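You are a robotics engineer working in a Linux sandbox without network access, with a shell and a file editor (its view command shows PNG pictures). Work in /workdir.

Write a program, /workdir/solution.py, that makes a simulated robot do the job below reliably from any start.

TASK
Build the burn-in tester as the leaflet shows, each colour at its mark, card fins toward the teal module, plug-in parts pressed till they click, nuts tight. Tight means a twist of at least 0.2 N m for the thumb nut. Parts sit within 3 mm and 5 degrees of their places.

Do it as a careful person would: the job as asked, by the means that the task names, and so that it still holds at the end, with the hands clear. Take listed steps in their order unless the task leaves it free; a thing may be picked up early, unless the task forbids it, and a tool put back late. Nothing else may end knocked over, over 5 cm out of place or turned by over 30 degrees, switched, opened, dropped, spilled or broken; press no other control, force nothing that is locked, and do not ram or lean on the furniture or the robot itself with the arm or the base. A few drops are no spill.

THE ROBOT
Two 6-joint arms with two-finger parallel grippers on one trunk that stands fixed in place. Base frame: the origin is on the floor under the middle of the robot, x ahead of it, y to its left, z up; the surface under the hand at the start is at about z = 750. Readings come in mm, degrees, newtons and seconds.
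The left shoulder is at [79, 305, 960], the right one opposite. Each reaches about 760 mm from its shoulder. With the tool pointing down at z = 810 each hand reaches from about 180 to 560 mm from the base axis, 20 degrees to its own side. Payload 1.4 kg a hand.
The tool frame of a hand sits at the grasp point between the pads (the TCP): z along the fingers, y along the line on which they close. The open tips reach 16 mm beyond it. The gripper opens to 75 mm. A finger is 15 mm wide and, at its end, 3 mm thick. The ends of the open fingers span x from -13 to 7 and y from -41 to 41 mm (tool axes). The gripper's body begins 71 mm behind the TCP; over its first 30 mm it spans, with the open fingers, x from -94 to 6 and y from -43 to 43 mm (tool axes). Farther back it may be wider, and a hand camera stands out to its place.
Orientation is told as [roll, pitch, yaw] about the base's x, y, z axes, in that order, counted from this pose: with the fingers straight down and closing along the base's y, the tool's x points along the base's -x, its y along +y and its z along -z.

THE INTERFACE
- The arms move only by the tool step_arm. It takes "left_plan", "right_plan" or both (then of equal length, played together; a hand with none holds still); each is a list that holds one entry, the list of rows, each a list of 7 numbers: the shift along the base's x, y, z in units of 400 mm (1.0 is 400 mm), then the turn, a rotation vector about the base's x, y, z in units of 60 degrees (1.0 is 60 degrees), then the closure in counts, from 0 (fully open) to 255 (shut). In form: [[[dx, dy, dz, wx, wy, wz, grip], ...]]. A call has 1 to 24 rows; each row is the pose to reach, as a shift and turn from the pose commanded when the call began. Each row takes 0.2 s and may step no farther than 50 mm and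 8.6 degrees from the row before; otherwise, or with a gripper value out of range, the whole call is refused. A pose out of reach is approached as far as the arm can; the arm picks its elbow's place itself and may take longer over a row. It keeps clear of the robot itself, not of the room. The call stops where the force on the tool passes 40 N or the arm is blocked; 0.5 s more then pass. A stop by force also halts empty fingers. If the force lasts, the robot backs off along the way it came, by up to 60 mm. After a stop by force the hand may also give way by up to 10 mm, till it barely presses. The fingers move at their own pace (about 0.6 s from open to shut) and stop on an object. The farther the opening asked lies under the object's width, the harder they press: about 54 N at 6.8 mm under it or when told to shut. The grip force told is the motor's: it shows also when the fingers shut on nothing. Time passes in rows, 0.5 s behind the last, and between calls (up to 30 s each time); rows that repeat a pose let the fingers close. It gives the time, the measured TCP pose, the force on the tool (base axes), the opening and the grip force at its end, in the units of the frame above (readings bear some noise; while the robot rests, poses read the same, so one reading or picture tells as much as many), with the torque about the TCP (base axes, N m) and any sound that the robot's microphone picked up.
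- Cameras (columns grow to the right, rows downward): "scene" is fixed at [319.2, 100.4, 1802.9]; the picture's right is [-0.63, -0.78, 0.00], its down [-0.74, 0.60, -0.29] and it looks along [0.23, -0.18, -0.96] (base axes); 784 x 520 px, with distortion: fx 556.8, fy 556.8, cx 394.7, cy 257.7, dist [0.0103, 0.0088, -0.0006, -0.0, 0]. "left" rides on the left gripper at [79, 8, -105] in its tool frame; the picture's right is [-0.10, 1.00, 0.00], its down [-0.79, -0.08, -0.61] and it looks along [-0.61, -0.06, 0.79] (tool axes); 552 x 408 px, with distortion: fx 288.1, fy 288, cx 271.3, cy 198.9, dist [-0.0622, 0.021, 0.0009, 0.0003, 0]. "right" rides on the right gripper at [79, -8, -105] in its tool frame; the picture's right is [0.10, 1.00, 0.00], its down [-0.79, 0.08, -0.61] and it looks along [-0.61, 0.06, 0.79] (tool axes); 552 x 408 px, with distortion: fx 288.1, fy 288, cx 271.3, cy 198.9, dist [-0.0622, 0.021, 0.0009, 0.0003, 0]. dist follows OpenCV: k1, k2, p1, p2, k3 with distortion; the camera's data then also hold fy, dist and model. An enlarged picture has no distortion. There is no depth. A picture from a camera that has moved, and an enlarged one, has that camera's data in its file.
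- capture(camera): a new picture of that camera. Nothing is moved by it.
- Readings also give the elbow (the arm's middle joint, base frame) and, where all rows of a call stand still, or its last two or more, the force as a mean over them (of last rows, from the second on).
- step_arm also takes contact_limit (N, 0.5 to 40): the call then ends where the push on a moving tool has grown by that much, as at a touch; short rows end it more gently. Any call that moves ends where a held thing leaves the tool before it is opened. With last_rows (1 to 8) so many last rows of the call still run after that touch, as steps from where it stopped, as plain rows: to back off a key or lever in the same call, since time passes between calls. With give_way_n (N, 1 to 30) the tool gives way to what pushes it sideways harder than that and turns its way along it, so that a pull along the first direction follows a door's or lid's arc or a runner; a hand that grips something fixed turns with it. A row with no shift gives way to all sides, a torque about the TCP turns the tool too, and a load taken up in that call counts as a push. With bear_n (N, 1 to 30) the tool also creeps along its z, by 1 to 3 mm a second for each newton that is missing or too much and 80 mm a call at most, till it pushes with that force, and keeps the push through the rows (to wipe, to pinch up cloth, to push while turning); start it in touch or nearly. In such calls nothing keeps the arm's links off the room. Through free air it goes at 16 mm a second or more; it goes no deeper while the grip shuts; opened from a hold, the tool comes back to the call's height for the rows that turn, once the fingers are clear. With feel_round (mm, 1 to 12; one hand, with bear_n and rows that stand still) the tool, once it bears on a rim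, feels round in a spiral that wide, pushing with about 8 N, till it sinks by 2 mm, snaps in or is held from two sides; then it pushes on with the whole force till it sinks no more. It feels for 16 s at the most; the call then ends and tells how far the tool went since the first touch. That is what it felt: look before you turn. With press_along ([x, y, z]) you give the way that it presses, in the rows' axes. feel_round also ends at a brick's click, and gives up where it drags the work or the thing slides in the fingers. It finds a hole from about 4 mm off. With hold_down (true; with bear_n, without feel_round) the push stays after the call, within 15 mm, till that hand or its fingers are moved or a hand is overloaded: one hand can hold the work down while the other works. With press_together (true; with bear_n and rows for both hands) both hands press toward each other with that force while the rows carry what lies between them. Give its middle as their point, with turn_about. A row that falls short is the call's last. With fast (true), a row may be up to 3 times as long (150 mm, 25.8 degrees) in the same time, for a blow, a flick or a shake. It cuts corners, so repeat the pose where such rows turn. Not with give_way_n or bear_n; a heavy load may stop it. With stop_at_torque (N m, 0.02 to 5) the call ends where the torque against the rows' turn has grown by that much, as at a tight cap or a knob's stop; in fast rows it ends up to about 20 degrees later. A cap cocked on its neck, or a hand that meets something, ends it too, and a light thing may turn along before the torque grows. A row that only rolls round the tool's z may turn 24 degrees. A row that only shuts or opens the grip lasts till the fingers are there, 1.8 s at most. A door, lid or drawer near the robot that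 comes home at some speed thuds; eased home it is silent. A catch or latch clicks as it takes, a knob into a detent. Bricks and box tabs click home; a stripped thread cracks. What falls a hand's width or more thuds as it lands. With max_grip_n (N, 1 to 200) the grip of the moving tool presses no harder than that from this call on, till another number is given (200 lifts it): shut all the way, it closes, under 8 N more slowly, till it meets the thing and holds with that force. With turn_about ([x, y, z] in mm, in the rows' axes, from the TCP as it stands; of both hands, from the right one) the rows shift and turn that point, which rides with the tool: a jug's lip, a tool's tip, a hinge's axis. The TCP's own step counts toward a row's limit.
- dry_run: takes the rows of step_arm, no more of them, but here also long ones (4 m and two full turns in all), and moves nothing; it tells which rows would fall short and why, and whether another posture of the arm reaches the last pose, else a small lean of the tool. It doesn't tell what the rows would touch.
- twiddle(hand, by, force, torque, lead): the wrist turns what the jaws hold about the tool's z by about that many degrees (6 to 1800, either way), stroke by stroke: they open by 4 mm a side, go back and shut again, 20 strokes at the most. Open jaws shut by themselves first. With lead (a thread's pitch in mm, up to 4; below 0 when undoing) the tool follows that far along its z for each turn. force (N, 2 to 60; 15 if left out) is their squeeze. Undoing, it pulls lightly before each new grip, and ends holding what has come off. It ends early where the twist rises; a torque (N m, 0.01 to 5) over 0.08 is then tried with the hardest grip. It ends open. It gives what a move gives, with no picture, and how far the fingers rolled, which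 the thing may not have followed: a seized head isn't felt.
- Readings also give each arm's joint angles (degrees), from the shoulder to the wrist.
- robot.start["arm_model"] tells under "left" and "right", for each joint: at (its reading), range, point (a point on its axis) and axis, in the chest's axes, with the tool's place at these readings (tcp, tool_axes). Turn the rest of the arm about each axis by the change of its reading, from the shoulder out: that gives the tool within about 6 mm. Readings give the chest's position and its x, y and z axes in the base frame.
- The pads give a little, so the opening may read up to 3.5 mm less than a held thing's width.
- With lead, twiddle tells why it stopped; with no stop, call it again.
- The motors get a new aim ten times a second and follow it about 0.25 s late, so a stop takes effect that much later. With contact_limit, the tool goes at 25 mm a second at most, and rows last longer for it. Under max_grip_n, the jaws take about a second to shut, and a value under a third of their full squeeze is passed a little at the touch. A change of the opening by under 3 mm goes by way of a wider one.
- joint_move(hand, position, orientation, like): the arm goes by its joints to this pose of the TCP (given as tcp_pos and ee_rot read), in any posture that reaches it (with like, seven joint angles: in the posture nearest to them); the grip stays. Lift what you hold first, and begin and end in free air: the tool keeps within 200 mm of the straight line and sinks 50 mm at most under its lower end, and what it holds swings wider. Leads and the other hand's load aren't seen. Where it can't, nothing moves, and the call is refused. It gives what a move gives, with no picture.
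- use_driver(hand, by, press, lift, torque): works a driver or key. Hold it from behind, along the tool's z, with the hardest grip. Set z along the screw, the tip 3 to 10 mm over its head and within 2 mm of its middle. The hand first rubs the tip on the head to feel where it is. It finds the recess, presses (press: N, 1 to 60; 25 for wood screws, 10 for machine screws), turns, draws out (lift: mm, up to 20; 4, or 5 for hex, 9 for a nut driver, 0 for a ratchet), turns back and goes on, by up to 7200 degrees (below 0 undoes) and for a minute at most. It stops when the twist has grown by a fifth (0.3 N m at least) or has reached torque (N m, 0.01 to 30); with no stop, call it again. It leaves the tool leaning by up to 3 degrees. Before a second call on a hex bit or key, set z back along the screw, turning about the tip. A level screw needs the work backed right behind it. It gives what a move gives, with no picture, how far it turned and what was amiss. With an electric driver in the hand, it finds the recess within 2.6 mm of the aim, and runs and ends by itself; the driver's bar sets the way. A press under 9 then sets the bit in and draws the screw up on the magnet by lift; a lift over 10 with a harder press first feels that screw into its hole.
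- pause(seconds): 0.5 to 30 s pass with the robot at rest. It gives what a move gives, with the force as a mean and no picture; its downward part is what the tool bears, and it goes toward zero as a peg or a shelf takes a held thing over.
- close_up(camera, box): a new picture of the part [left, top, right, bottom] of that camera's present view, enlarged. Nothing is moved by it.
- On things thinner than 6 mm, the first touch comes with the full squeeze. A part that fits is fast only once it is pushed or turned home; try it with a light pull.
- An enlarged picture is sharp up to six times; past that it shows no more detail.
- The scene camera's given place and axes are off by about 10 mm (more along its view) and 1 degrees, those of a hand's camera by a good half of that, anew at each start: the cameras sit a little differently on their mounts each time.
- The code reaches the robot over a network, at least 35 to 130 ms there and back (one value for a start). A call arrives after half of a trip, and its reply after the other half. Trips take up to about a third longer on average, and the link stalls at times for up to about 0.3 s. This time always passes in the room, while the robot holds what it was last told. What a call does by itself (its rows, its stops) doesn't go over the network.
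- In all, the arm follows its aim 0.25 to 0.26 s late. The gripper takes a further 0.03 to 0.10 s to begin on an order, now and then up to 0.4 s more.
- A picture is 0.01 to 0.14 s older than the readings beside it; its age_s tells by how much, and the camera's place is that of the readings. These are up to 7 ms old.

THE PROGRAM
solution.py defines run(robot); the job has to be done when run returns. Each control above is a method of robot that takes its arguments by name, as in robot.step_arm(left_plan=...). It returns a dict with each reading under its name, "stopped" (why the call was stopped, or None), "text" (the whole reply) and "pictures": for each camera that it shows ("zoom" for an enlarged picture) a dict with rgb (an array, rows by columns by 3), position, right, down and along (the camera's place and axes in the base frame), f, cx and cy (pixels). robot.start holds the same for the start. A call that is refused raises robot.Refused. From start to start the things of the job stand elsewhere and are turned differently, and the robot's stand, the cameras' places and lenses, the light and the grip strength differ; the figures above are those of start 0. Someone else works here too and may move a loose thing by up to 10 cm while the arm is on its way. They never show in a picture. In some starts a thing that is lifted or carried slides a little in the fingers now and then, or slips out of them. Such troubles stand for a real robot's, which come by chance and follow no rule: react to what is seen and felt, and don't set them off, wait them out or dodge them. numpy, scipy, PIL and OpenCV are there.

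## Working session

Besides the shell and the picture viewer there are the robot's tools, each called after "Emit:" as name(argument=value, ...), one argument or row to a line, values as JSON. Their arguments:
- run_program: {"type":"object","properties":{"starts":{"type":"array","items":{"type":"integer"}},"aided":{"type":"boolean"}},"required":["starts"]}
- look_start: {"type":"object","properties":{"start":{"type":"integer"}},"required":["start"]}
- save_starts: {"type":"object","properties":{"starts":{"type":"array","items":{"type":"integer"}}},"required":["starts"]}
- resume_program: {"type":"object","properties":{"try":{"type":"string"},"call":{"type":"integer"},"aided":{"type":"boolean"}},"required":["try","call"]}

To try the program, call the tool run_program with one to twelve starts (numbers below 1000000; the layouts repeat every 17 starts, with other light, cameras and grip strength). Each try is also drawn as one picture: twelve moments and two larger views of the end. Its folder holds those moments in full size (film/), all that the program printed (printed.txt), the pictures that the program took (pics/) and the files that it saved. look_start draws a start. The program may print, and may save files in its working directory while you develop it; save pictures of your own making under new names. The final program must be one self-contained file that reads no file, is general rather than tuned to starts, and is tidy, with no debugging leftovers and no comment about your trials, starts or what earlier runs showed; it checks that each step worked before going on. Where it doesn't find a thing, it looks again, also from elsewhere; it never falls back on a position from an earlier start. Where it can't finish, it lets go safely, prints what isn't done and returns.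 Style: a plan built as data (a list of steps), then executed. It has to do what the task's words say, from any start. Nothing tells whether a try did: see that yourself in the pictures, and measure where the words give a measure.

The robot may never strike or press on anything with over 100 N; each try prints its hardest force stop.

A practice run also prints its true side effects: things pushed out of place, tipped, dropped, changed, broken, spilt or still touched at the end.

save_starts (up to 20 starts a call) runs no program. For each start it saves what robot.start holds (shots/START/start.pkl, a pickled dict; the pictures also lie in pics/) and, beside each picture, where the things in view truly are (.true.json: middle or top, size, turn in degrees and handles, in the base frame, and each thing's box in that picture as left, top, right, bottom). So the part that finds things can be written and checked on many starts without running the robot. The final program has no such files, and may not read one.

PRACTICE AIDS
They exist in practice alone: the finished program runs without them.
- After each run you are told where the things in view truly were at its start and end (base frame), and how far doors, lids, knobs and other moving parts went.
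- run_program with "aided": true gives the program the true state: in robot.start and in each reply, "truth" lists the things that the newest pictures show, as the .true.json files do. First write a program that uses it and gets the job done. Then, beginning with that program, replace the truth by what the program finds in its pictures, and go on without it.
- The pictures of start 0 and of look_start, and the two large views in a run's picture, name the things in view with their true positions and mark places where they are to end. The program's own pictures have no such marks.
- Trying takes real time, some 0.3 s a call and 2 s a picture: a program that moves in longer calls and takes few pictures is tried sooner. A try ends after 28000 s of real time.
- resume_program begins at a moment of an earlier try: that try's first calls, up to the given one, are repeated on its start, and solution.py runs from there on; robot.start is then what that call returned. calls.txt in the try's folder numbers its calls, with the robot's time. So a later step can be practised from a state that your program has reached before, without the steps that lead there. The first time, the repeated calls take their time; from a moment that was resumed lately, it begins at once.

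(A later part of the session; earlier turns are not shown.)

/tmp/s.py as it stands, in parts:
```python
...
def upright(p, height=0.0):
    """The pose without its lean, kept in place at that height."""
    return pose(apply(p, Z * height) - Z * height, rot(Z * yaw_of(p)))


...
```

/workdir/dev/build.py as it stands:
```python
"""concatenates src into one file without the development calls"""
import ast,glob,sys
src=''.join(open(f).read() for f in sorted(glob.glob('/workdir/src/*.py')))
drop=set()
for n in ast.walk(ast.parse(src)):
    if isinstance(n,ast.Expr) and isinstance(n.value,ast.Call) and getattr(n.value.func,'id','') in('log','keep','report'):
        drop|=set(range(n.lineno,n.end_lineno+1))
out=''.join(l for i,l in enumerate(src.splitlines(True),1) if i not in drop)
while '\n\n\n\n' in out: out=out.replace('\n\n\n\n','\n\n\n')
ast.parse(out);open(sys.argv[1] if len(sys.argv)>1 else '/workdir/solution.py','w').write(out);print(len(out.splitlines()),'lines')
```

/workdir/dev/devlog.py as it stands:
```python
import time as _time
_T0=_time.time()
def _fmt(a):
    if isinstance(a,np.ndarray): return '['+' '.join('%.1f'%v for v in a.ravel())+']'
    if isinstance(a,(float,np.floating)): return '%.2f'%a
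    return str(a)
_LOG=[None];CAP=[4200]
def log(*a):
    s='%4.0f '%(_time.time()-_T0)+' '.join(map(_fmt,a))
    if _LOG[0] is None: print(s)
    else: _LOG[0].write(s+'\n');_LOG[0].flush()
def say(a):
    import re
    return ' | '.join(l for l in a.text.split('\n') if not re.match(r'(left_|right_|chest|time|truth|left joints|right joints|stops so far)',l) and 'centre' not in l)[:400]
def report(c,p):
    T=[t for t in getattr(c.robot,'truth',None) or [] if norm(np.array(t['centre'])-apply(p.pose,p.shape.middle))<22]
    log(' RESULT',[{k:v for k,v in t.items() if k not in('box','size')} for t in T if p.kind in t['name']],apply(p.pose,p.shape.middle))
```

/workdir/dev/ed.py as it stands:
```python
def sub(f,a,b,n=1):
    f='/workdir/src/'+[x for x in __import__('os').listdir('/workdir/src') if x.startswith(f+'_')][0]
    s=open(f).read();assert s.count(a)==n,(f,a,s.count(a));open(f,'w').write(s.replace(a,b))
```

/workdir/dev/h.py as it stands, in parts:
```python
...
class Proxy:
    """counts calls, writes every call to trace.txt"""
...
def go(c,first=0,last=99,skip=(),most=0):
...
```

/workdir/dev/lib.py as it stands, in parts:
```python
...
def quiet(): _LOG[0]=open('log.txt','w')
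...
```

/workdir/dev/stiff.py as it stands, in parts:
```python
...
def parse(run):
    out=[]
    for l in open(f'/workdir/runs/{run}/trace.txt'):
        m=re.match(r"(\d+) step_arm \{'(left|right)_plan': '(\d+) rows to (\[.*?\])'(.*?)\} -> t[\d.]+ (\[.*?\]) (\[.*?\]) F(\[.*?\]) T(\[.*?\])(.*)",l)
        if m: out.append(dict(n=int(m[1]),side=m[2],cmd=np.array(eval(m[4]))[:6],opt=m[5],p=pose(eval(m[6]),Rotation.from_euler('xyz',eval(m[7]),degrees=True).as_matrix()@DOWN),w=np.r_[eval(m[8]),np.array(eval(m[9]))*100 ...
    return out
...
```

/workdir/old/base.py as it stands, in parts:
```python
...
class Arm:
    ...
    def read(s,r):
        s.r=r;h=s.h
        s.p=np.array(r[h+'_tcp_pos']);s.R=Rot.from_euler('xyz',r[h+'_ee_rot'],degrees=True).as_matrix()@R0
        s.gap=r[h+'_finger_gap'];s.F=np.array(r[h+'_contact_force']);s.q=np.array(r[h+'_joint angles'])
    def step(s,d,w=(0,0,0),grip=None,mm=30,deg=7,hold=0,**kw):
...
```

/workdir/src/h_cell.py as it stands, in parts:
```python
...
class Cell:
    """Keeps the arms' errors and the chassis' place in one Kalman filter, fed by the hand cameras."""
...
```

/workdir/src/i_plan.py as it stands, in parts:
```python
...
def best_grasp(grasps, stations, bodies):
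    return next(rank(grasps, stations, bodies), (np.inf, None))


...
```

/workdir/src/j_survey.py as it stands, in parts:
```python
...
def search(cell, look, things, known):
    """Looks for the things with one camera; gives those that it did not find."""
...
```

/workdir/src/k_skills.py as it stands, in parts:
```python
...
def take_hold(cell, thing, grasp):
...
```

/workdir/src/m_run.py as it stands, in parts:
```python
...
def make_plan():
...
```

```bash
cd /workdir; sed -n 60,200p src/a_geom.py; cat src/g_parts.py src/e_hand.py; python dev/build.py /tmp/tidy.py; cat > /tmp/unused.py <<'E'
import ast,re,collections
src=open('/tmp/tidy.py').read();t=ast.parse(src)
names=collections.Counter(re.findall(r'[A-Za-z_]\w*',re.sub(r'""".*?"""|#.*','',src,flags=re.S if 0 else 0)))
for n in ast.walk(t):
    if isinstance(n,(ast.FunctionDef,ast.ClassDef)) and names[n.name]<2: print('unused def',n.name)
    if isinstance(n,ast.FunctionDef):
        st={x.id for x in ast.walk(n) if isinstance(x,ast.Name) and isinstance(x.ctx,ast.Store)}|{a.arg for a in n.args.args}
        ld={x.id for x in ast.walk(n) if isinstance(x,ast.Name) and isinstance(x.ctx,ast.Load)}
        u=st-ld-{'_','self'}
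        if u: print('unused local',n.name,u)
        if not ast.get_docstring(n) and n.end_lineno-n.lineno>12: print('nodoc',n.name)
for n in t.body:
    if isinstance(n,ast.Assign):
        for x in ast.walk(n):
            if isinstance(x,ast.Name) and isinstance(x.ctx,ast.Store) and names[x.id]<2: print('unused global',x.id)
    if isinstance(n,(ast.Import,ast.ImportFrom)):
        for a in n.names:
            if names[a.asname or a.name]<2: print('unused import',a.name)
st={x.attr for x in ast.walk(t) if isinstance(x,ast.Attribute) and isinstance(x.ctx,ast.Store)};ld={x.attr for x in ast.walk(t) if isinstance(x,ast.Attribute) and isinstance(x.ctx,ast.Load)}
print('attrs',st-ld)
import builtins
defined={x.id for x in ast.walk(t) if isinstance(x,ast.Name) and isinstance(x.ctx,ast.Store)}|{n.name for n in ast.walk(t) if isinstance(n,(ast.FunctionDef,ast.ClassDef))}|{a.arg for a in ast.walk(t) if isinstance(a,ast.arg)}|{a.asname or a.name for a in ast.walk(t) if isinstance(a,ast.alias)}|{h.name for h in ast.walk(t) if isinstance(h,ast.ExceptHandler)}|set(dir(builtins))
print('undefined',{x.id for x in ast.walk(t) if isinstance(x,ast.Name)}-defined)
print('longest',max(map(len,src.splitlines())),sum(len(l)>130 for l in src.splitlines()))
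E
python /tmp/unused.py
```

```text
def nudged(p, twist):
    """The pose after a shift and a turn about its own origin, both in the outer axes."""
    return pose(p[:3, 3] + twist[:3], rot(twist[3:]) @ p[:3, :3])


def between(a, b):
    """The twist that nudges a into b."""
    return np.r_[b[:3, 3] - a[:3, 3], rotvec(b[:3, :3] @ a[:3, :3].T)]


def steps(a, b, count):
    """So many evenly spaced poses that lead from a to b."""
    twist = between(a, b)
    return [nudged(a, twist * (k + 1) / count) for k in range(count)]


def yaw_of(p):
    return np.degrees(np.arctan2(p[1, 0] - p[0, 1], p[0, 0] + p[1, 1]))


def wrap(angle, period=360.0):
    return (angle + period / 2) % period - period / 2


def norm(v):
    return float(np.linalg.norm(v))


def lever(axes, point):
    """The twist about a point that unit shifts along and turns about the axes of a pose make."""
    out = np.kron(np.eye(2), axes[:3, :3])
    out[:3, 3:] = np.radians(np.cross(axes[:3, :3].T, point - axes[:3, 3])).T
    return out


def scatter(spread, place=None, axes=None):
    """The covariance of a pose that is uncertain by spread along and about its own or the given axes."""
    root = np.diag(np.maximum(spread, 0.01))
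    if place is not None:
        root = lever(place if axes is None else axes, place[:3, 3]) @ root
    return root @ root.T


def aim(yaw, tilt):
    """Tool axes with a level closing line and the fingers tilted away from the hand camera."""
    return rot(Z * yaw) @ rot(-Y * tilt) @ DOWN



# ---------------------------------------------------------------- things, grips and seats

PRESSES = (9, 15, 21)  # N, one after the other till a part clicks
TILTS = (0, 6, 12, 18, 21, 24, 30, 35, 40, 44, 48, 51, 54)

# yaw of the closing line from the thing's y, height of the gripped point, width there, spare opening, cost,
# how far the tips reach past the point, and by how much the closing line may slope or stand askew
Grip = namedtuple('Grip', 'yaw height width spare cost depth cants swivels', defaults=(0, 8, (0,), (0,)))

# the colours by which a thing is spotted (None: its own), the width and height of that patch,
# its reach from the thing's middle, how well the colours have to match, and the shifts along y that may deceive
Cue = namedtuple('Cue', 'looks width height slack least slips', defaults=(0.55, ()))

# entry is how far above its seat a part first meets the chassis, lies are the turns in which it rests on a table,
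# rescues are the grips that take it from any side once it has fallen, and twins are the turns that leave it looking the same
UP, SIDE, END, OVER, ROUND = (0, 0, 0), (90, 0, 0), (0, 90, 0), (180, 0, 0), (0, 0, 180)
Kind = namedtuple('Kind', 'cue entry grips lies rescues twins', defaults=(0, (), (), (), [ROUND]))
KINDS = {
    'chassis': Kind(Cue(['pcb'], 150, 14, 60, 0.4)),
    'card rack': Kind(Cue(['dark'], 60, 20, 70, 0.6, (-32, 32))),
    'fan tray': Kind(Cue(['dark'], 45, 30, 70, 0.6)),
    'fuse strip': Kind(Cue(['dark'], 30, 5, 80, 0.6, (-36, 36)), 0, [Grip(90, 9, 8.6, 14, 0, 4)]),
    'bar rest': Kind(Cue(['dark', 'grey'], 30, 15, 80, 0.6)),
    'module': Kind(Cue(None, 24, 20, 14), 5.5, [Grip(0, 16, 30, 16), Grip(90, 16, 52, 14, 12)],
                   (UP, SIDE, END, OVER), [Grip(0, 16, 30, 16, 30, 5), Grip(90, 16, 52, 14, 30, 5)]),
    'relay': Kind(Cue(None, 24, 28, 14), 5.5, [Grip(0, 22, 28, 16), Grip(90, 22, 21, 16)],
                  (UP, SIDE, END, OVER), [Grip(0, 21, 28, 16, 30, 5), Grip(90, 21, 21, 16, 30, 5)]),
    'fan': Kind(Cue(None, 30, 30, 30), 16, [Grip(0, 50, 60, 13), Grip(0, 57, 60, 13, 14), Grip(90, 50, 15, 16, 15)],
                (UP, END, SIDE), [Grip(0, 46, 60, 13, 30, 4), Grip(90, 44, 15, 16, 30, 4)],
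                [(90, 0, 0), (-90, 0, 0), OVER, ROUND, (0, 180, 0), (0, 127.28, 127.28), (0, 127.28, -127.28)]),
    'card': Kind(Cue(['dark'], 40, 10, 40), 25.8, [Grip(0, 58, 11.7, 12), Grip(90, 62.5, 47.6, 12, 40)],
                 ((92, 0, 0), (-84.5, 0, 0), OVER), [Grip(90, 58.5, 47.6, 12, 30, 3), Grip(0, 58.5, 11.7, 12, 30, 4)], []),
    'fuse': Kind(Cue(None, 10, 5, 14), 7.5, [Grip(90, 21, 5.1, 12), Grip(0, 21, 18.8, 10, 25)],
                 (END, OVER), [Grip(0, 14, 18.8, 10, 30, 1), Grip(90, 14, 5.1, 12, 30, 3)]),
    'bar': Kind(Cue(None, 22, 9, 80), 19.4, [Grip(90, 9.5, 22, 16), Grip(90, 4.5, 23, 7, 0, 6.5, (-21, -19, -16, 16, 19, 21)),
                                             Grip(90, 4.5, 23, 7, 40, 6.5, (-35, -31, -27, -24, 24, 27, 31, 35))],
                (UP,), [Grip(90, 8.5, 22, 14, 20, 4.5, (0,), (0, -15, 15, -25, 25, -35, 35, -45, 45))], [OVER]),
    'nut': Kind(Cue(None, 24, 10, 14), 10.4, [Grip(0, 9, 24.5, 14, 0, 6, (0, -10, 10))],
                (UP, END, OVER), [Grip(0, 8.5, 24.5, 14, 30, 4)], [Z * yaw for yaw in range(3, 360, 3)])}


class Thing:
    """A rigid thing and where it is believed to be; slot is its pose in the frame of its holder, if it has one."""

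    def __init__(self, kind, shape, holder=None, slot=(0, 0, 0)):
        self.kind, self.shape, self.pose, self.holder, self.slot = kind, shape, None, holder, pose(slot)
        self.cue, self.entry, self.grips, lies, self.rescues, self.twins = KINDS[kind]
        self.paint, self.strokes, self.misses, self.lean = PAINTS[shape.paint[0]], 0, 0, 0.0
        self.name = f'{self.paint} {kind}' if kind in KIT_PAINTS else kind
        self.turns, self.tilts = (range(0, 180, 15), (0,)) if kind == 'nut' else ((0,), TILTS)
        self.loose = kind in ('card', 'fuse')  # it stands only in a slot, and has some play there
        self.core = (shape.lo[0] + shape.hi[0]) / 2.0
        self.lies = [self.grounded(pose(-rot(lie) @ shape.middle, rot(lie)), 0) for lie in lies]
        self.astray, self.traces = False, []  # whether it may lie anyhow, and where it has been of late
        self.slid = False  # a holder is slid aside once at the most, so that it stays near its place

    @property
    def body(self):
        return self.shape, self.pose

    def corners(self, margin=0.0):
        return apply(self.pose, self.shape.middle + CUBE * ((self.shape.high - self.shape.low) / 2 + margin))

    def leave(self, place, lost=False):
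        """Notes that the part has left a place; lost says that it may now lie anyhow near there."""
        self.traces = [apply(place, self.shape.middle)[:2], *self.traces[:1]]
        self.pose, self.holder, self.astray, self.misses = None, None, self.astray or lost, int(lost)

    def grounded(self, place, floor=TABLE):
        return shifted(place, Z * (floor - apply(place, self.shape.points)[:, 2].min()))

    def settled(self, place, within=6.0):
        """The pose without the slight lean that it shows against standing or against one of the lies."""
        up = max((place[:3, :3] @ lie[2, :3] for lie in (np.eye(4), *self.lies)), key=itemgetter(2))
        lean = np.degrees(np.cross(up, Z))
        turn = rot(lean * (norm(lean) < within and up[2] > 0)) @ place[:3, :3]
        return pose(apply(place, self.core) - turn @ self.core, turn)

    def handiest(self, place):
        """Of the poses that look the same, the one that is nearest to a lie and best to grip."""
        def merit(p):
            return 9 * max(p[2, :3] @ lie[2, :3] for lie in self.lies) - abs(p[2, 1]) + 0.3 * abs(p[1, 1]) - 0.1 * p[0, 2]

        return max((place @ self.spun(twin) for twin in (UP, *self.twins)), key=merit)

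    def spun(self, turn):
        return pose(self.core, rot(turn)) @ pose(-self.core)


def make_kit():
    """The chassis, the holders and the parts, in the order in which they are looked for."""
    rack, tray = Thing('card rack', rack_shape()), Thing('fan tray', fan_tray_shape())
    strip, rest = Thing('fuse strip', fuse_strip_shape()), Thing('bar rest', bar_rest_shape())
    kit = [Thing('chassis', chassis_shape(KIT_PAINTS)), rack, tray, strip, rest, Thing('bar', bar_shape(), rest, (0, 0, 12))]
    kit += [Thing('card', card_shape(paint), rack, (0, 64 - 32 * k, 4)) for k, paint in enumerate(KIT_PAINTS['card'])]
    kit += [Thing('fuse', fuse_shape(paint), strip, (0, 72 - 36 * k, 4)) for k, paint in enumerate(KIT_PAINTS['fuse'])]
    kit += [Thing('module', module_shape(paint)) for paint in KIT_PAINTS['module']]
    for y in (48, -48):
        kit += [Thing('fan', fan_shape(), tray, (0, y, 4)), Thing('relay', relay_shape()), Thing('nut', nut_shape())]
    return kit


# the seats of each kind of part in the chassis' frame, from +y to -y, the kinds in the leaflet's order
SEATS = {'module': [(-45, y, PCB) for y in (106, -106)], 'relay': [(58, y, PCB) for y in (106, -106)],
         'fan': [(71, y, PCB) for y in (36, -36)], 'card': [(12, y, PCB + 1.4) for y in ROW],
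         'fuse': [(-57.7, y, PCB + 0.4) for y in ROW], 'bar': [(12, 0, POST_TOP)],
         'nut': [(*post, POST_TOP + 9) for post in POSTS]}


# ---------------------------------------------------------------- the gripper

OPEN, TIP = 75.0, 16.0
PAD = np.array([0.0, 0.0, 8.0])
FINGER = np.array([(16, -4, 2.5), (3, -15.5, 5.2), (-8, -26, 7.3), (-27, -45, 15), (-45, -72, 22.7), (-52, -94, 26),
                   (-66, -94, 30)])  # z, far x, thickness
CAMERA_BOX = np.mgrid[-13:13:4j, -13:13:4j, -24:2:4j].reshape(3, -1).T
HAND_BOUNDS = np.array([(-94, -55, -80), (-94, 55, -80), (100, 0, -110), (0, -45, TIP), (0, 45, TIP)])
FINGER_OUTLINE = (((6, 3.46, 13.5), (6, 7.08, -5.9), 24, 1), ((6, 8.08, -10.9), (6, 22.66, -45), 14, 1),
                  ((6, 0.7, 15.8), (6, 1.5, 15.8), 6, 1), ((-4.74, 0, 15), (-15.5, 0, 2.77), 14, -1),
                  ((-17.5, 0, 0.27), (-32.8, 0, -25), 10, -1))


def finger_sections(gap, side, heights):
    """Corners of one finger's cross-sections, in the tool's frame."""
    far, thick = (np.interp(heights, FINGER[::-1, 0], FINGER[::-1, k]) for k in (1, 2))
    return np.array([[(x, side * (gap / 2 + y), z) for x in (a, 6) for y in (0, t)] for z, a, t in zip(heights, far, thick)])


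def gripper_outlines(gap):
    """Convex pieces of the gripper that the hand camera sees."""
    pieces = [np.array([(x, y, z) for x in (-94, 7) for y in (-gap / 2 - 36, gap / 2 + 36) for z in (-62, -100)])]
    for side in (1, -1):
        sections = finger_sections(gap, side, FINGER[:, 0])
        pieces += [sections[k:k + 2].reshape(-1, 3) for k in range(len(sections) - 1)]
    return pieces


@lru_cache(maxsize=None)
def jaw_points(gap):
    """Points over the fingers, the body and the wrist, in the tool's frame."""
    points = []
    for side in (1, -1):
        for a, b, c, d in finger_sections(gap, side, np.r_[16:-10:-4, -12:-66:-5]):
            count = int((c[0] - a[0]) / 5) + 2
            points += [np.linspace(a, c, count), np.linspace(b, d, count), np.linspace(a, b, 5)[1:-1], [(c + d) / 2]]
    wide = max(43, gap / 2 + 30)
    points.append(np.mgrid[-94:6:15j, -wide:wide:15j, -64:-101:2j].reshape(3, -1).T)
    ring = 38 * np.array([(np.cos(a), np.sin(a), 0) for a in np.arange(16) * np.pi / 8])
    return np.concatenate(points + [ring + (-44, 0, z) for z in (-120, -150, -180, -210, -250)])


def gripper_points(gap, camera):
    """Points over the whole gripper with its camera, in the tool's frame."""
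    stalk = np.linspace(camera[:3, 3] - 10 * camera[:3, 2], (-10, 0, -125), 12)
    return np.concatenate([jaw_points(round(gap, 1)), apply(camera, CAMERA_BOX), stalk])


def clearance(points, bodies):
    """The least distance from the points to the table and the bodies; negative inside them."""
    least = points[:, 2].min() - TABLE
    for shape, place in bodies:
        local = apply(inv(place), points)
        near = local[np.all((local > shape.low - 25) & (local < shape.high + 25), axis=1)][:, None]
        if len(near):
            outside = np.maximum(shape.lo - near, near - shape.hi)
            least = min(least, (np.linalg.norm(np.maximum(outside, 0), axis=2) + np.minimum(outside.max(2), 0)).min())
    return float(least)


def skyline(points, bodies):
    """How high each of the points has to be to pass safely over the bodies near it."""
    heights = np.full(len(points), TABLE + 45)
    for shape, place in bodies:
        corners = apply(place, shape.corners)
        near = np.all((points > corners.min(0) - 40)[:, :2] & (points < corners.max(0) + 40)[:, :2], axis=1)
        heights[near] = np.maximum(heights[near], corners[:, 2].max() + 20)
    return heights


class FingerEdges(Edges):
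    """The dark fingers' outline against what lies behind them."""

    def __init__(self, view, place):
        points, ways = [], []
        for side in (1, -1):
            for a, b, count, sense in FINGER_OUTLINE[:5 if view.gap > 60 else 3]:
                a, b = (np.add(p, (0, view.gap / 2, 0)) * (1, side, 1) for p in (a, b))
                points.append(np.linspace(a, b, count))
                ways.append(np.tile((b - a) / norm(b - a) * side * sense, (count, 1)))
        points, ways = np.concatenate(points), np.concatenate(ways)
        keep = view.sees(view.project(apply(place, points)), 6)
        self.view, self.points, self.ways, self.count = view, points[keep], ways[keep], int(keep.sum())
        self.painted, self.step = np.ones(self.count, bool), np.full((self.count, 3), 100.0)
        self.outward, self.scale = np.zeros((2, self.count))

    def learn_colours(self, place):
        """The fingers are darker than nearly everything, so the nominal step stays."""


class Fingers:
    @staticmethod
    def edges(view, place, others):
        return FingerEdges(view, place)
2460 lines
nodoc take_hold
unused local fetch {'cost'}
unused def run
nodoc _edges
nodoc __init__
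nodoc __init__
nodoc __init__
unused local learn_colours {'place'}
unused local edges {'others'}
attrs {'force', 'rgb'}
undefined set()
longest 140 8
```

```bash
cd /workdir; head -c 1500 runs/047_start62/calls.txt; echo; tail -3 runs/047_start62/calls.txt | cut -c1-400; ls runs/047_start62 | head -50; ls runs/047_start62/pics | wc -l; for s in 61 62 63 64 65 66 67 68 69 70 71 72; do tail -1 runs/047_start$s/log.txt | cut -c1-80; done; df -h /workdir | tail -1; cat dev/devbuild.py
```

```text
1 2.0 s step_arm
2 3.7 s step_arm
3 3.8 s capture
4 5.3 s close_up
5 10.5 s step_arm
6 11.6 s step_arm
7 11.8 s close_up
8 13.0 s step_arm
9 13.2 s close_up
10 13.8 s capture
11 17.5 s step_arm
12 17.7 s capture
13 22.1 s step_arm
14 22.3 s capture
15 26.7 s step_arm
16 31.6 s step_arm
17 32.7 s step_arm
18 32.8 s close_up
19 34.1 s step_arm
20 34.2 s close_up
21 34.9 s capture
22 38.3 s step_arm
23 38.5 s capture
24 42.6 s step_arm
25 43.5 s step_arm
26 43.7 s capture
27 49.7 s step_arm
28 49.9 s capture
29 51.2 s close_up
30 55.3 s step_arm
31 55.4 s capture
32 57.2 s step_arm
33 57.4 s capture
34 58.9 s close_up
35 62.8 s close_up
36 65.8 s close_up
37 67.3 s close_up
38 68.8 s close_up
39 70.0 s close_up
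40 71.0 s close_up
41 72.2 s close_up
42 73.0 s close_up
43 73.5 s close_up
44 74.4 s close_up
45 79.5 s step_arm
46 79.7 s close_up
47 81.2 s step_arm
48 82.2 s step_arm
49 83.5 s step_arm
50 84.5 s step_arm
51 86.4 s step_arm
52 87.7 s step_arm
53 88.8 s step_arm
54 90.4 s step_arm
55 96.2 s step_arm
56 97.2 s step_arm
57 101.4 s step_arm
58 101.5 s capture
59 102.3 s capture
60 104.4 s step_arm
61 105.7 s step_arm
62 110.1 s step_arm
63 111.4 s step_arm
64 112.8 s step_arm
65 113.9 s step_arm
66 114.9 s step_arm
67 115.1 s capture
68 116.2 s capture
69 121.5 s step_arm
70 125.1 s step_arm
71 125.2 s capture
72 126.5 s close_up
73 130.9 s close_up
74 133.8 s close_up
75 135.2 s close_up
76 136.8 s close_up
77 137.9 s close_up
78 138.7 s close_up
79 139.4 s close_up
80 1
797 1346.0 s step_arm
798 1346.1 s close_up
799 1351.7 s step_arm
calls.txt
ck_0.pkl
ck_1.pkl
ck_10.pkl
ck_11.pkl
ck_12.pkl
ck_13.pkl
ck_14.pkl
ck_15.pkl
ck_16.pkl
ck_17.pkl
ck_18.pkl
ck_19.pkl
ck_2.pkl
ck_20.pkl
ck_21.pkl
ck_22.pkl
ck_23.pkl
ck_24.pkl
ck_25.pkl
ck_3.pkl
ck_4.pkl
ck_5.pkl
ck_6.pkl
ck_7.pkl
ck_8.pkl
ck_9.pkl
film
film.png
kept
log.txt
pics
printed.txt
solution.py
trace.txt
304
 817 CHECKPOINT fail8 256
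2167   miss left [-2.1 -0.4 -2.2 -0.6 0.0 -0.5] [0.0 0.0 0.0 0.0 0.0 0.0]
2299   miss right [1.1 -1.6 -4.0 0.4 0.1 -0.7] [0.0 0.0 0.0 0.0 0.0 0.0]
1845   miss right [1.0 -2.0 -0.4 0.0 0.3 -0.3] [0.0 0.0 0.0 0.0 0.0 0.0]
1878   miss left [-0.5 -0.8 -0.6 -0.5 -0.1 -0.1] [0.0 0.0 0.0 0.0 0.0 0.0]
2116   miss right [1.0 -1.7 -1.8 0.2 0.2 -0.4] [0.0 0.0 0.0 0.0 0.0 0.0]
1951   miss left [-0.3 -2.0 -0.1 -0.4 -0.3 -0.1] [0.0 0.0 0.0 0.0 0.0 0.0]
4210   resync right [2.5 -2.1 -0.5 0.1 -0.6 -0.0] [-0.7 1.7 -3.8 0.2 0.1 -0.2]
 713   miss right [0.7 0.3 -0.1 0.3 -0.0 0.1] [0.6 -0.2 0.3 -0.1 -0.0 -0.2]
4201   miss left [-0.7 -0.5 -0.9 0.0 -0.0 -0.2] [-0.5 -1.3 0.6 0.1 -0.0 0.1]
2054   miss left [2.4 2.7 -0.6 -0.3 -0.2 0.1] [0.0 0.0 0.0 0.0 0.0 0.0]
2209   miss left [-0.1 -0.9 -2.5 -0.1 -0.5 0.1] [0.0 0.0 0.0 0.0 0.0 0.0]
/dev/vda        252G   23G   59G  29% /
"""self-contained build with logging; optional argument: file with another run()"""
import glob,sys,re
src=''.join(open(f).read() for f in sorted(glob.glob('/workdir/src/*.py')))
lib=open('/workdir/dev/lib.py').read();h=open('/workdir/dev/h.py').read()
out=src+'\nimport os,re,pickle,sys,types\n'+open('/workdir/dev/devlog.py').read()+lib[lib.index('KEPT=[]'):lib.index('def dump')]+"def quiet(): _LOG[0]=open('log.txt','w')\n"
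out+=h[h.index('class Proxy'):h.index('def checkpoint')]+'''
def checkpoint(c,name):
    m=sys.modules.setdefault('lib',types.ModuleType('lib'))
    for k,v in list(globals().items()):
        if isinstance(v,type) and v.__module__==__name__: v.__module__='lib';setattr(m,k,v)
    try: pickle.dump(c,open('ck_%s.pkl'%name,'wb'))
    except Exception as e: log('no checkpoint',e)
    log('CHECKPOINT',name,c.robot.n)
'''+h[h.index('def go('):h.index('class Dropper')]+'def run(robot): quiet();go(Cell(Proxy(robot)))\n'
open('/workdir/solution.py','w').write(out)
```

```bash
cd /workdir; python - <<'E'
import glob,re
for d in sorted(glob.glob('runs/0[34][157]_start*')):
    if not re.search('/(031|035|045|047)_',d): continue
    try: T={int(l.split()[0]):float(l.split()[1]) for l in open(d+'/calls.txt') if l[0].isdigit()};L=open(d+'/log.txt').read()
    except Exception as e: continue
    ck=[(m[2],int(m[3]),int(m[1])) for m in re.finditer(r'(\d+) CHECKPOINT (\w+) (\d+)',L)]+[('end',max(T),int(L.splitlines()[-1].split()[0]))]
    o=[(a[0],round(T.get(b[1],0)-T.get(a[1],0)),b[2]-a[2]) for a,b in zip(ck,ck[1:])]
    print(d[5:],round(T[max(T)]),ck[-1][2],ck[-2][0],[x for x in o if x[1]>230])
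E
cat runs/047_start68/printed.txt runs/047_start70/printed.txt; grep -n "rgb" src/*.py; grep -n "\.force" src/*.py | grep -v "log("
```

```text
031_start36 626 1273 fail16 []
031_start38 1274 2353 25 []
031_start39 854 1446 fail22 []
031_start40 884 1624 fail20 []
031_start41 1166 2316 25 []
031_start42 1295 2468 25 []
031_start43 1212 2338 25 []
031_start44 1180 2248 25 []
031_start45 1270 2438 25 []
031_start46 1178 2323 25 []
031_start47 1186 2272 25 []
031_start48 1186 2300 25 []
035_start49 1143 2188 25 []
035_start50 1119 2180 25 []
035_start51 1225 2382 25 []
035_start52 1217 2334 25 []
035_start53 24 33 fail0 []
035_start54 800 1430 fail18 []
035_start55 1205 2363 25 []
035_start56 222 351 fail0 []
035_start57 1136 2327 25 []
035_start58 1100 2170 25 []
035_start59 1282 2490 25 []
035_start60 1100 2276 25 []
045_start1031 358 816 23 []
045_start1032 326 727 23 []
045_start1033 310 703 23 []
045_start1034 557 1025 23 [('21', 363, 589)]
045_start1035 350 731 23 []
045_start1036 443 921 23 [('21', 255, 489)]
045_start1037 340 712 23 []
045_start1038 395 827 23 []
045_start1039 269 666 21 []
045_start1040 178 482 21 []
045_start1041 198 549 21 []
045_start1042 187 518 21 []
047_start61 394 817 fail8 []
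047_start62 1352 2167 25 []
047_start63 1333 2299 25 [('24', 280, 558)]
047_start64 1099 1845 25 []
047_start65 1168 1878 25 []
047_start66 1297 2116 25 []
047_start67 1144 1951 25 []
047_start68 2887 4210 23 [('23', 1849, 2520)]
047_start69 367 713 fail0 [('0', 352, 700)]
047_start70 2706 4201 23 [('23', 1747, 2522)]
047_start71 1286 2054 25 []
047_start72 1264 2209 25 []
fit nut 2 of 2: the nut has moved
fit nut 1 of 2: the nut is not where it was
fit nut 1 of 2: the nut is nowhere to be seen
fit nut 1 of 2: the nut is nowhere to be seen
fit nut 1 of 2: the nut is nowhere to be seen
fit nut 1 of 2: the nut is nowhere to be seen
TIME CAP 23 fit nut 1 of 2
fit nut 1 of 2: the nut slipped out of the fingers
fit nut 1 of 2: the nut is nowhere to be seen
fit nut 1 of 2: the nut is nowhere to be seen
fit nut 1 of 2: the nut is nowhere to be seen
fit nut 1 of 2: the nut is nowhere to be seen
TIME CAP 23 fit nut 1 of 2
src/b_track.py:143:        image = np.asarray(picture['rgb'])
src/b_track.py:152:        self.rgb = image
src/f_arm.py:47:        self.force = np.array(reply[self.side + '_contact_force'])
```

```bash
cd /workdir; cat > /tmp/e1.py <<'E'
from ed import sub
sub('k',"        cost, grasp, part = min(((*best_grasp(","        _, grasp, part = min(((*best_grasp(")
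sub('k',"""                                 for part in parts), key=itemgetter(0))
        if grasp:
            log('== ', part.name, grasp.arm.side, grasp.width, grasp.tilt, cost)""","""                              for part in parts), key=itemgetter(0))
        if grasp:
            log('== ', part.name, grasp.arm.side, grasp.width, grasp.tilt, _)""")
sub('k',"def take_hold(cell, thing, grasp):\n",'def take_hold(cell, thing, grasp):\n    """Shuts the fingers on the thing, and checks by their gap that they have it."""\n')
sub('k','"""Brings the chassis to where both hands can work on it upright."""','"""Brings the chassis to where both hands can work on it upright; where it stands, its far seats are out of reach."""')
sub('f',"self.force = np.array(reply[self.side + '_contact_force'])","self.force = np.array(reply[self.side + '_contact_force'])  # dev")
sub('b',"self.rgb = image","self.rgb = image  # dev")
sub('m',"""        except (Trouble, cell.robot.Refused) as trouble:
            print(f'{step.title}: {trouble}')""","""        except (*SETBACKS, cell.robot.Refused) as trouble:
            print(f'{step.title}: {trouble}')""")
sub('m',"""    except (Trouble, cell.robot.Refused) as trouble:
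        print(f'while""","""    except (*SETBACKS, cell.robot.Refused) as trouble:
        print(f'while""")
sub('m',"ATTEMPTS = 8\n","ATTEMPTS = 8\nSETBACKS = (Trouble, np.linalg.LinAlgError, cv2.error)  # the last two come from a fit that degenerates\n")
sub('m',"def make_plan():\n",'def make_plan():\n    """The steps of the job, in the leaflet\'s order."""\n')
sub('m',"def run(robot):\n",'def run(robot):\n    """Carries out the plan, and says what is not done if it can\'t finish."""\n')
E
dev/py /tmp/e1.py
python - <<'E'
p='/workdir/dev/build.py';s=open(p).read()
s=s.replace("if i not in drop)","if i not in drop and not l.rstrip().endswith('# dev'))");open(p,'w').write(s)
E
python dev/build.py /tmp/tidy.py; python /tmp/unused.py; awk 'length>130{print FILENAME": "FNR": "$0}' /tmp/tidy.py; grep -n "def _edges" -A3 src/b_track.py
cp solution.py solution_047.py
cat > solution.py <<'E'
import sys;sys.path.insert(0,'/workdir/dev')
from h import *
import lib
def run(robot):
    quiet();lib.CAP[0]=700;c=Cell(Proxy(robot));go(c,0,11,(4,5,6,7))
E
```

```text
2462 lines
unused def run
nodoc _edges
nodoc __init__
nodoc __init__
nodoc __init__
unused local learn_colours {'place'}
unused local edges {'others'}
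attrs set()
undefined set()
longest 140 8
/tmp/tidy.py: 531:     return Shape([block(paint, 0, 0, 5, 18.9, (7.1, 19.2))] + [block('steel', 0, y, 0.8, 5.3, (0, 7.1)) for y in (-4.9, 4.9)], 0.8)
/tmp/tidy.py: 549:     return Shape([block('black', 0, 0, 44, 176, (0, 4))] + [s for y in (-48, 48) for s in frame('black', 0, y, 22, 67, 2.7, (4, 15))])
/tmp/tidy.py: 553:     return Shape([block('black', 0, 0, 30, 180, (0, 3.7))] + [block('black', 0, 36 * k, 8.6, 23, (3.7, 11.2)) for k in range(-2, 3)], 1.5)
/tmp/tidy.py: 1526:     cores = cv2.connectedComponents((cv2.distanceTransform(foreign.astype(np.uint8), cv2.DIST_L2, 5) > radius).astype(np.uint8))[1]
/tmp/tidy.py: 1542:     for score, place in sorted((match_colours(view, maps, bodies, place, slack) for place in places), key=itemgetter(0), reverse=True):
/tmp/tidy.py: 1681:     middle = np.linalg.solve(sum(across) + 1e-3 * np.eye(3), sum((a + 1e-3 * np.eye(3) / 2) @ point for a, point in zip(across, points)))
/tmp/tidy.py: 1782:             fit = search_shape([close], part.shape, place, scatter((spread, spread, 0.5, 0.5, 1.5, spread), place), known, tries=2)
/tmp/tidy.py: 1803:     free = [thing for thing in cell.things if thing.holder is not cell.chassis and all(thing is not arm.held for arm in cell.arms.values())]
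65:    def _edges(self, i):
66-        lo, hi, k = self.lo[i], self.hi[i], self.axis[i]
67-        thin = hi - lo < 0.3
68-        if k < 0:
```

Emit:
run_program(
  starts=[1013,1030,1047,69],
  aided=true,
)

```text
start 1013: the program ran to its end; ended at 302 s after 206 calls; force stops 0; side effects: none; picture: runs/048_start1013/film.png
truly, at the start (base frame, mm): retaining bar middle [651.0, -361.0, 766.0], turned -92.0 degrees; fan cartridge middle [705.0, 82.0, 784.0], turned -89.0 degrees; fan cartridge middle [706.0, -14.0, 784.0], turned -89.0 degrees; plug-in relay middle [538.0, -417.0, 767.0], turned -73.0 degrees; plug-in relay middle [579.0, -473.0, 767.0], turned -117.0 degrees; power module middle [573.0, -348.0, 763.0], turned -94.0 degrees; network module middle [582.0, -269.0, 763.0], turned -90.0 degrees; red computer card middle [503.0, 147.0, 786.0], turned -89.0 degrees; yellow computer card middle [505.0, 83.0, 786.0], turned -89.0 degrees; green computer card middle [502.0, 211.0, 786.0], turned -89.0 degrees; white computer card middle [504.0, 115.0, 786.0], turned -89.0 degrees; orange computer card middle [503.0, 179.0, 786.0], turned -89.0 degrees; purple blade fuse middle [451.0, -346.0, 764.0], turned -106.0 degrees; orange blade fuse middle [461.0, -312.0, 764.0], turned -106.0 degrees; purple blade fuse middle [420.0, -450.0, 764.0], turned -106.0 degrees; orange blade fuse middle [430.0, -415.0, 764.0], turned -106.0 degrees
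truly, at the end (base frame, mm): retaining bar middle [651.0, -361.0, 766.0], turned -92.0 degrees; fan cartridge middle [456.0, -138.0, 793.0], turned -93.0 degrees; fan cartridge middle [460.0, -66.0, 793.0], turned -93.0 degrees; plug-in relay middle [538.0, -417.0, 767.0], turned -73.0 degrees; plug-in relay middle [579.0, -473.0, 767.0], turned -117.0 degrees; power module middle [573.0, -348.0, 763.0], turned -94.0 degrees; network module middle [582.0, -269.0, 763.0], turned -90.0 degrees; red computer card middle [504.0, 170.0, 786.0], turned -89.0 degrees; yellow computer card middle [505.0, 103.0, 786.0], turned -89.0 degrees; green computer card middle [502.0, 230.0, 786.0], turned -89.0 degrees; white computer card middle [504.0, 134.0, 786.0], turned -89.0 degrees; orange computer card middle [396.0, -151.0, 797.0], turned -93.0 degrees; purple blade fuse middle [451.0, -346.0, 764.0], turned -106.0 degrees; orange blade fuse middle [461.0, -312.0, 764.0], turned -106.0 degrees; orange blade fuse middle [441.0, -381.0, 764.0], turned -106.0 degrees; purple blade fuse middle [420.0, -450.0, 764.0], turned -106.0 degrees
done

start 1030: the program ran to its end; ended at 234 s after 195 calls; force stops 0; side effects: none; picture: runs/048_start1030/film.png
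truly, at the start (base frame, mm): retaining bar middle [651.0, -361.0, 766.0], turned -92.0 degrees; fan cartridge middle [705.0, 82.0, 784.0], turned -89.0 degrees; fan cartridge middle [706.0, -14.0, 784.0], turned -89.0 degrees; plug-in relay middle [538.0, -417.0, 767.0], turned -73.0 degrees; plug-in relay middle [579.0, -473.0, 767.0], turned -117.0 degrees; power module middle [573.0, -348.0, 763.0], turned -94.0 degrees; network module middle [582.0, -270.0, 763.0], turned -90.0 degrees; red computer card middle [503.0, 147.0, 786.0], turned -89.0 degrees; yellow computer card middle [505.0, 83.0, 786.0], turned -89.0 degrees; green computer card middle [502.0, 211.0, 786.0], turned -89.0 degrees; white computer card middle [504.0, 115.0, 786.0], turned -89.0 degrees; orange computer card middle [503.0, 179.0, 786.0], turned -89.0 degrees; purple blade fuse middle [451.0, -346.0, 764.0], turned -106.0 degrees; orange blade fuse middle [461.0, -312.0, 764.0], turned -106.0 degrees; orange blade fuse middle [441.0, -381.0, 764.0], turned -106.0 degrees; purple blade fuse middle [420.0, -450.0, 764.0], turned -106.0 degrees
truly, at the end (base frame, mm): retaining bar middle [651.0, -361.0, 766.0], turned -92.0 degrees; fan cartridge middle [705.0, 82.0, 784.0], turned -89.0 degrees; fan cartridge middle [706.0, -14.0, 784.0], turned -89.0 degrees; plug-in relay middle [538.0, -417.0, 767.0], turned -73.0 degrees; plug-in relay middle [579.0, -473.0, 767.0], turned -117.0 degrees; power module middle [573.0, -348.0, 763.0], turned -94.0 degrees; network module middle [582.0, -270.0, 763.0], turned -90.0 degrees; red computer card middle [503.0, 169.0, 786.0], turned -89.0 degrees; yellow computer card middle [504.0, 105.0, 786.0], turned -89.0 degrees; green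 computer card middle [502.0, 232.0, 786.0], turned -89.0 degrees; white computer card middle [504.0, 137.0, 786.0], turned -89.0 degrees; orange computer card middle [503.0, 201.0, 786.0], turned -89.0 degrees; purple blade fuse middle [451.0, -346.0, 764.0], turned -106.0 degrees; orange blade fuse middle [461.0, -312.0, 764.0], turned -106.0 degrees; orange blade fuse middle [441.0, -381.0, 764.0], turned -106.0 degrees; purple blade fuse middle [420.0, -450.0, 764.0], turned -106.0 degrees
fit fan 2 of 2: no hand can bring a fan to its seat
fit fan 2 of 2: no hand can bring a fan to its seat
fit fan 2 of 2: no hand can bring a fan to its seat
fit fan 2 of 2: no hand can bring a fan to its seat
fit fan 2 of 2: no hand can bring a fan to its seat
fit fan 2 of 2: no hand can bring a fan to its seat
fit fan 2 of 2: no hand can bring a fan to its seat
fit fan 2 of 2: no hand can bring a fan to its seat
NOT DONE 8 fit fan 2 of 2

start 1047: the program ran to its end; ended at 263 s after 206 calls; force stops 0; side effects: none; picture: runs/048_start1047/film.png
truly, at the start (base frame, mm): retaining bar middle [651.0, -361.0, 766.0], turned -92.0 degrees; fan cartridge middle [705.0, 82.0, 784.0], turned -89.0 degrees; fan cartridge middle [706.0, -14.0, 784.0], turned -89.0 degrees; plug-in relay middle [538.0, -417.0, 767.0], turned -73.0 degrees; plug-in relay middle [579.0, -473.0, 767.0], turned -117.0 degrees; power module middle [573.0, -348.0, 763.0], turned -94.0 degrees; network module middle [582.0, -269.0, 763.0], turned -90.0 degrees; red computer card middle [503.0, 147.0, 786.0], turned -89.0 degrees; yellow computer card middle [505.0, 83.0, 786.0], turned -89.0 degrees; green computer card middle [502.0, 211.0, 786.0], turned -89.0 degrees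; white computer card middle [504.0, 115.0, 786.0], turned -89.0 degrees; orange computer card middle [503.0, 179.0, 786.0], turned -89.0 degrees; purple blade fuse middle [451.0, -346.0, 764.0], turned -106.0 degrees; orange blade fuse middle [461.0, -312.0, 764.0], turned -106.0 degrees; orange blade fuse middle [441.0, -381.0, 764.0], turned -106.0 degrees; purple blade fuse middle [420.0, -450.0, 764.0], turned -106.0 degrees
truly, at the end (base frame, mm): retaining bar middle [651.0, -361.0, 766.0], turned -92.0 degrees; fan cartridge middle [705.0, 82.0, 784.0], turned -89.0 degrees; fan cartridge middle [706.0, -14.0, 784.0], turned -89.0 degrees; plug-in relay middle [538.0, -417.0, 767.0], turned -73.0 degrees; plug-in relay middle [579.0, -473.0, 767.0], turned -117.0 degrees; power module middle [573.0, -348.0, 763.0], turned -94.0 degrees; network module middle [582.0, -269.0, 763.0], turned -90.0 degrees; red computer card middle [505.0, 171.0, 786.0], turned -89.0 degrees; yellow computer card middle [505.0, 103.0, 786.0], turned -89.0 degrees; green computer card middle [504.0, 231.0, 786.0], turned -89.0 degrees; white computer card middle [505.0, 135.0, 786.0], turned -89.0 degrees; orange computer card middle [504.0, 199.0, 786.0], turned -89.0 degrees; purple blade fuse middle [451.0, -346.0, 764.0], turned -106.0 degrees; orange blade fuse middle [461.0, -312.0, 764.0], turned -106.0 degrees; orange blade fuse middle [441.0, -381.0, 764.0], turned -106.0 degrees; purple blade fuse middle [420.0, -450.0, 764.0], turned -106.0 degrees
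fit fan 2 of 2: no hand can bring a fan to its seat
fit fan 2 of 2: no hand can bring a fan to its seat
fit fan 2 of 2: no hand can bring a fan to its seat
fit fan 2 of 2: no hand can bring a fan to its seat
fit fan 2 of 2: no hand can bring a fan to its seat
fit fan 2 of 2: no hand can bring a fan to its seat
fit fan 2 of 2: no hand can bring a fan to its seat
fit fan 2 of 2: no hand can bring a fan to its seat
NOT DONE 8 fit fan 2 of 2

start 69: the program ran to its end; ended at 233 s after 174 calls; force stops 0; side effects: none; picture: runs/048_start69/film.png
truly, at the start (base frame, mm): retaining bar middle [644.0, -330.0, 766.0], turned -100.0 degrees; fan cartridge middle [572.0, 279.0, 784.0], turned -86.0 degrees; fan cartridge middle [579.0, 183.0, 784.0], turned -86.0 degrees; plug-in relay middle [467.0, -262.0, 767.0], turned -115.0 degrees; plug-in relay middle [597.0, -462.0, 767.0], turned -89.0 degrees; power module middle [573.0, -285.0, 763.0], turned -95.0 degrees; network module middle [567.0, -225.0, 763.0], turned -88.0 degrees; red computer card middle [435.0, 204.0, 786.0], turned -94.0 degrees; yellow computer card middle [430.0, 140.0, 786.0], turned -94.0 degrees; green computer card middle [439.0, 268.0, 786.0], turned -94.0 degrees; white computer card middle [432.0, 172.0, 786.0], turned -94.0 degrees; orange computer card middle [437.0, 236.0, 786.0], turned -94.0 degrees; purple blade fuse middle [395.0, -208.0, 764.0], turned -104.0 degrees; orange blade fuse middle [404.0, -173.0, 764.0], turned -104.0 degrees; orange blade fuse middle [386.0, -243.0, 764.0], turned -104.0 degrees; purple blade fuse middle [369.0, -313.0, 764.0], turned -104.0 degrees
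truly, at the end (base frame, mm): retaining bar middle [644.0, -330.0, 766.0], turned -100.0 degrees; fan cartridge middle [485.0, -59.0, 793.0], turned -89.0 degrees; fan cartridge middle [484.0, 13.0, 793.0], turned -88.0 degrees; plug-in relay middle [467.0, -262.0, 767.0], turned -115.0 degrees; plug-in relay middle [597.0, -462.0, 767.0], turned -89.0 degrees; power module middle [573.0, -285.0, 763.0], turned -95.0 degrees; network module middle [567.0, -225.0, 763.0], turned -88.0 degrees; red computer card middle [435.0, 204.0, 786.0], turned -94.0 degrees; yellow computer card middle [430.0, 140.0, 786.0], turned -94.0 degrees; green computer card middle [439.0, 268.0, 786.0], turned -94.0 degrees; white computer card middle [432.0, 172.0, 786.0], turned -94.0 degrees; orange computer card middle [426.0, -76.0, 797.0], turned -89.0 degrees; purple blade fuse middle [397.0, -222.0, 764.0], turned -104.0 degrees; orange blade fuse middle [406.0, -187.0, 764.0], turned -103.0 degrees; orange blade fuse middle [389.0, -257.0, 764.0], turned -104.0 degrees; purple blade fuse middle [372.0, -327.0, 764.0], turned -103.0 degrees
done
```

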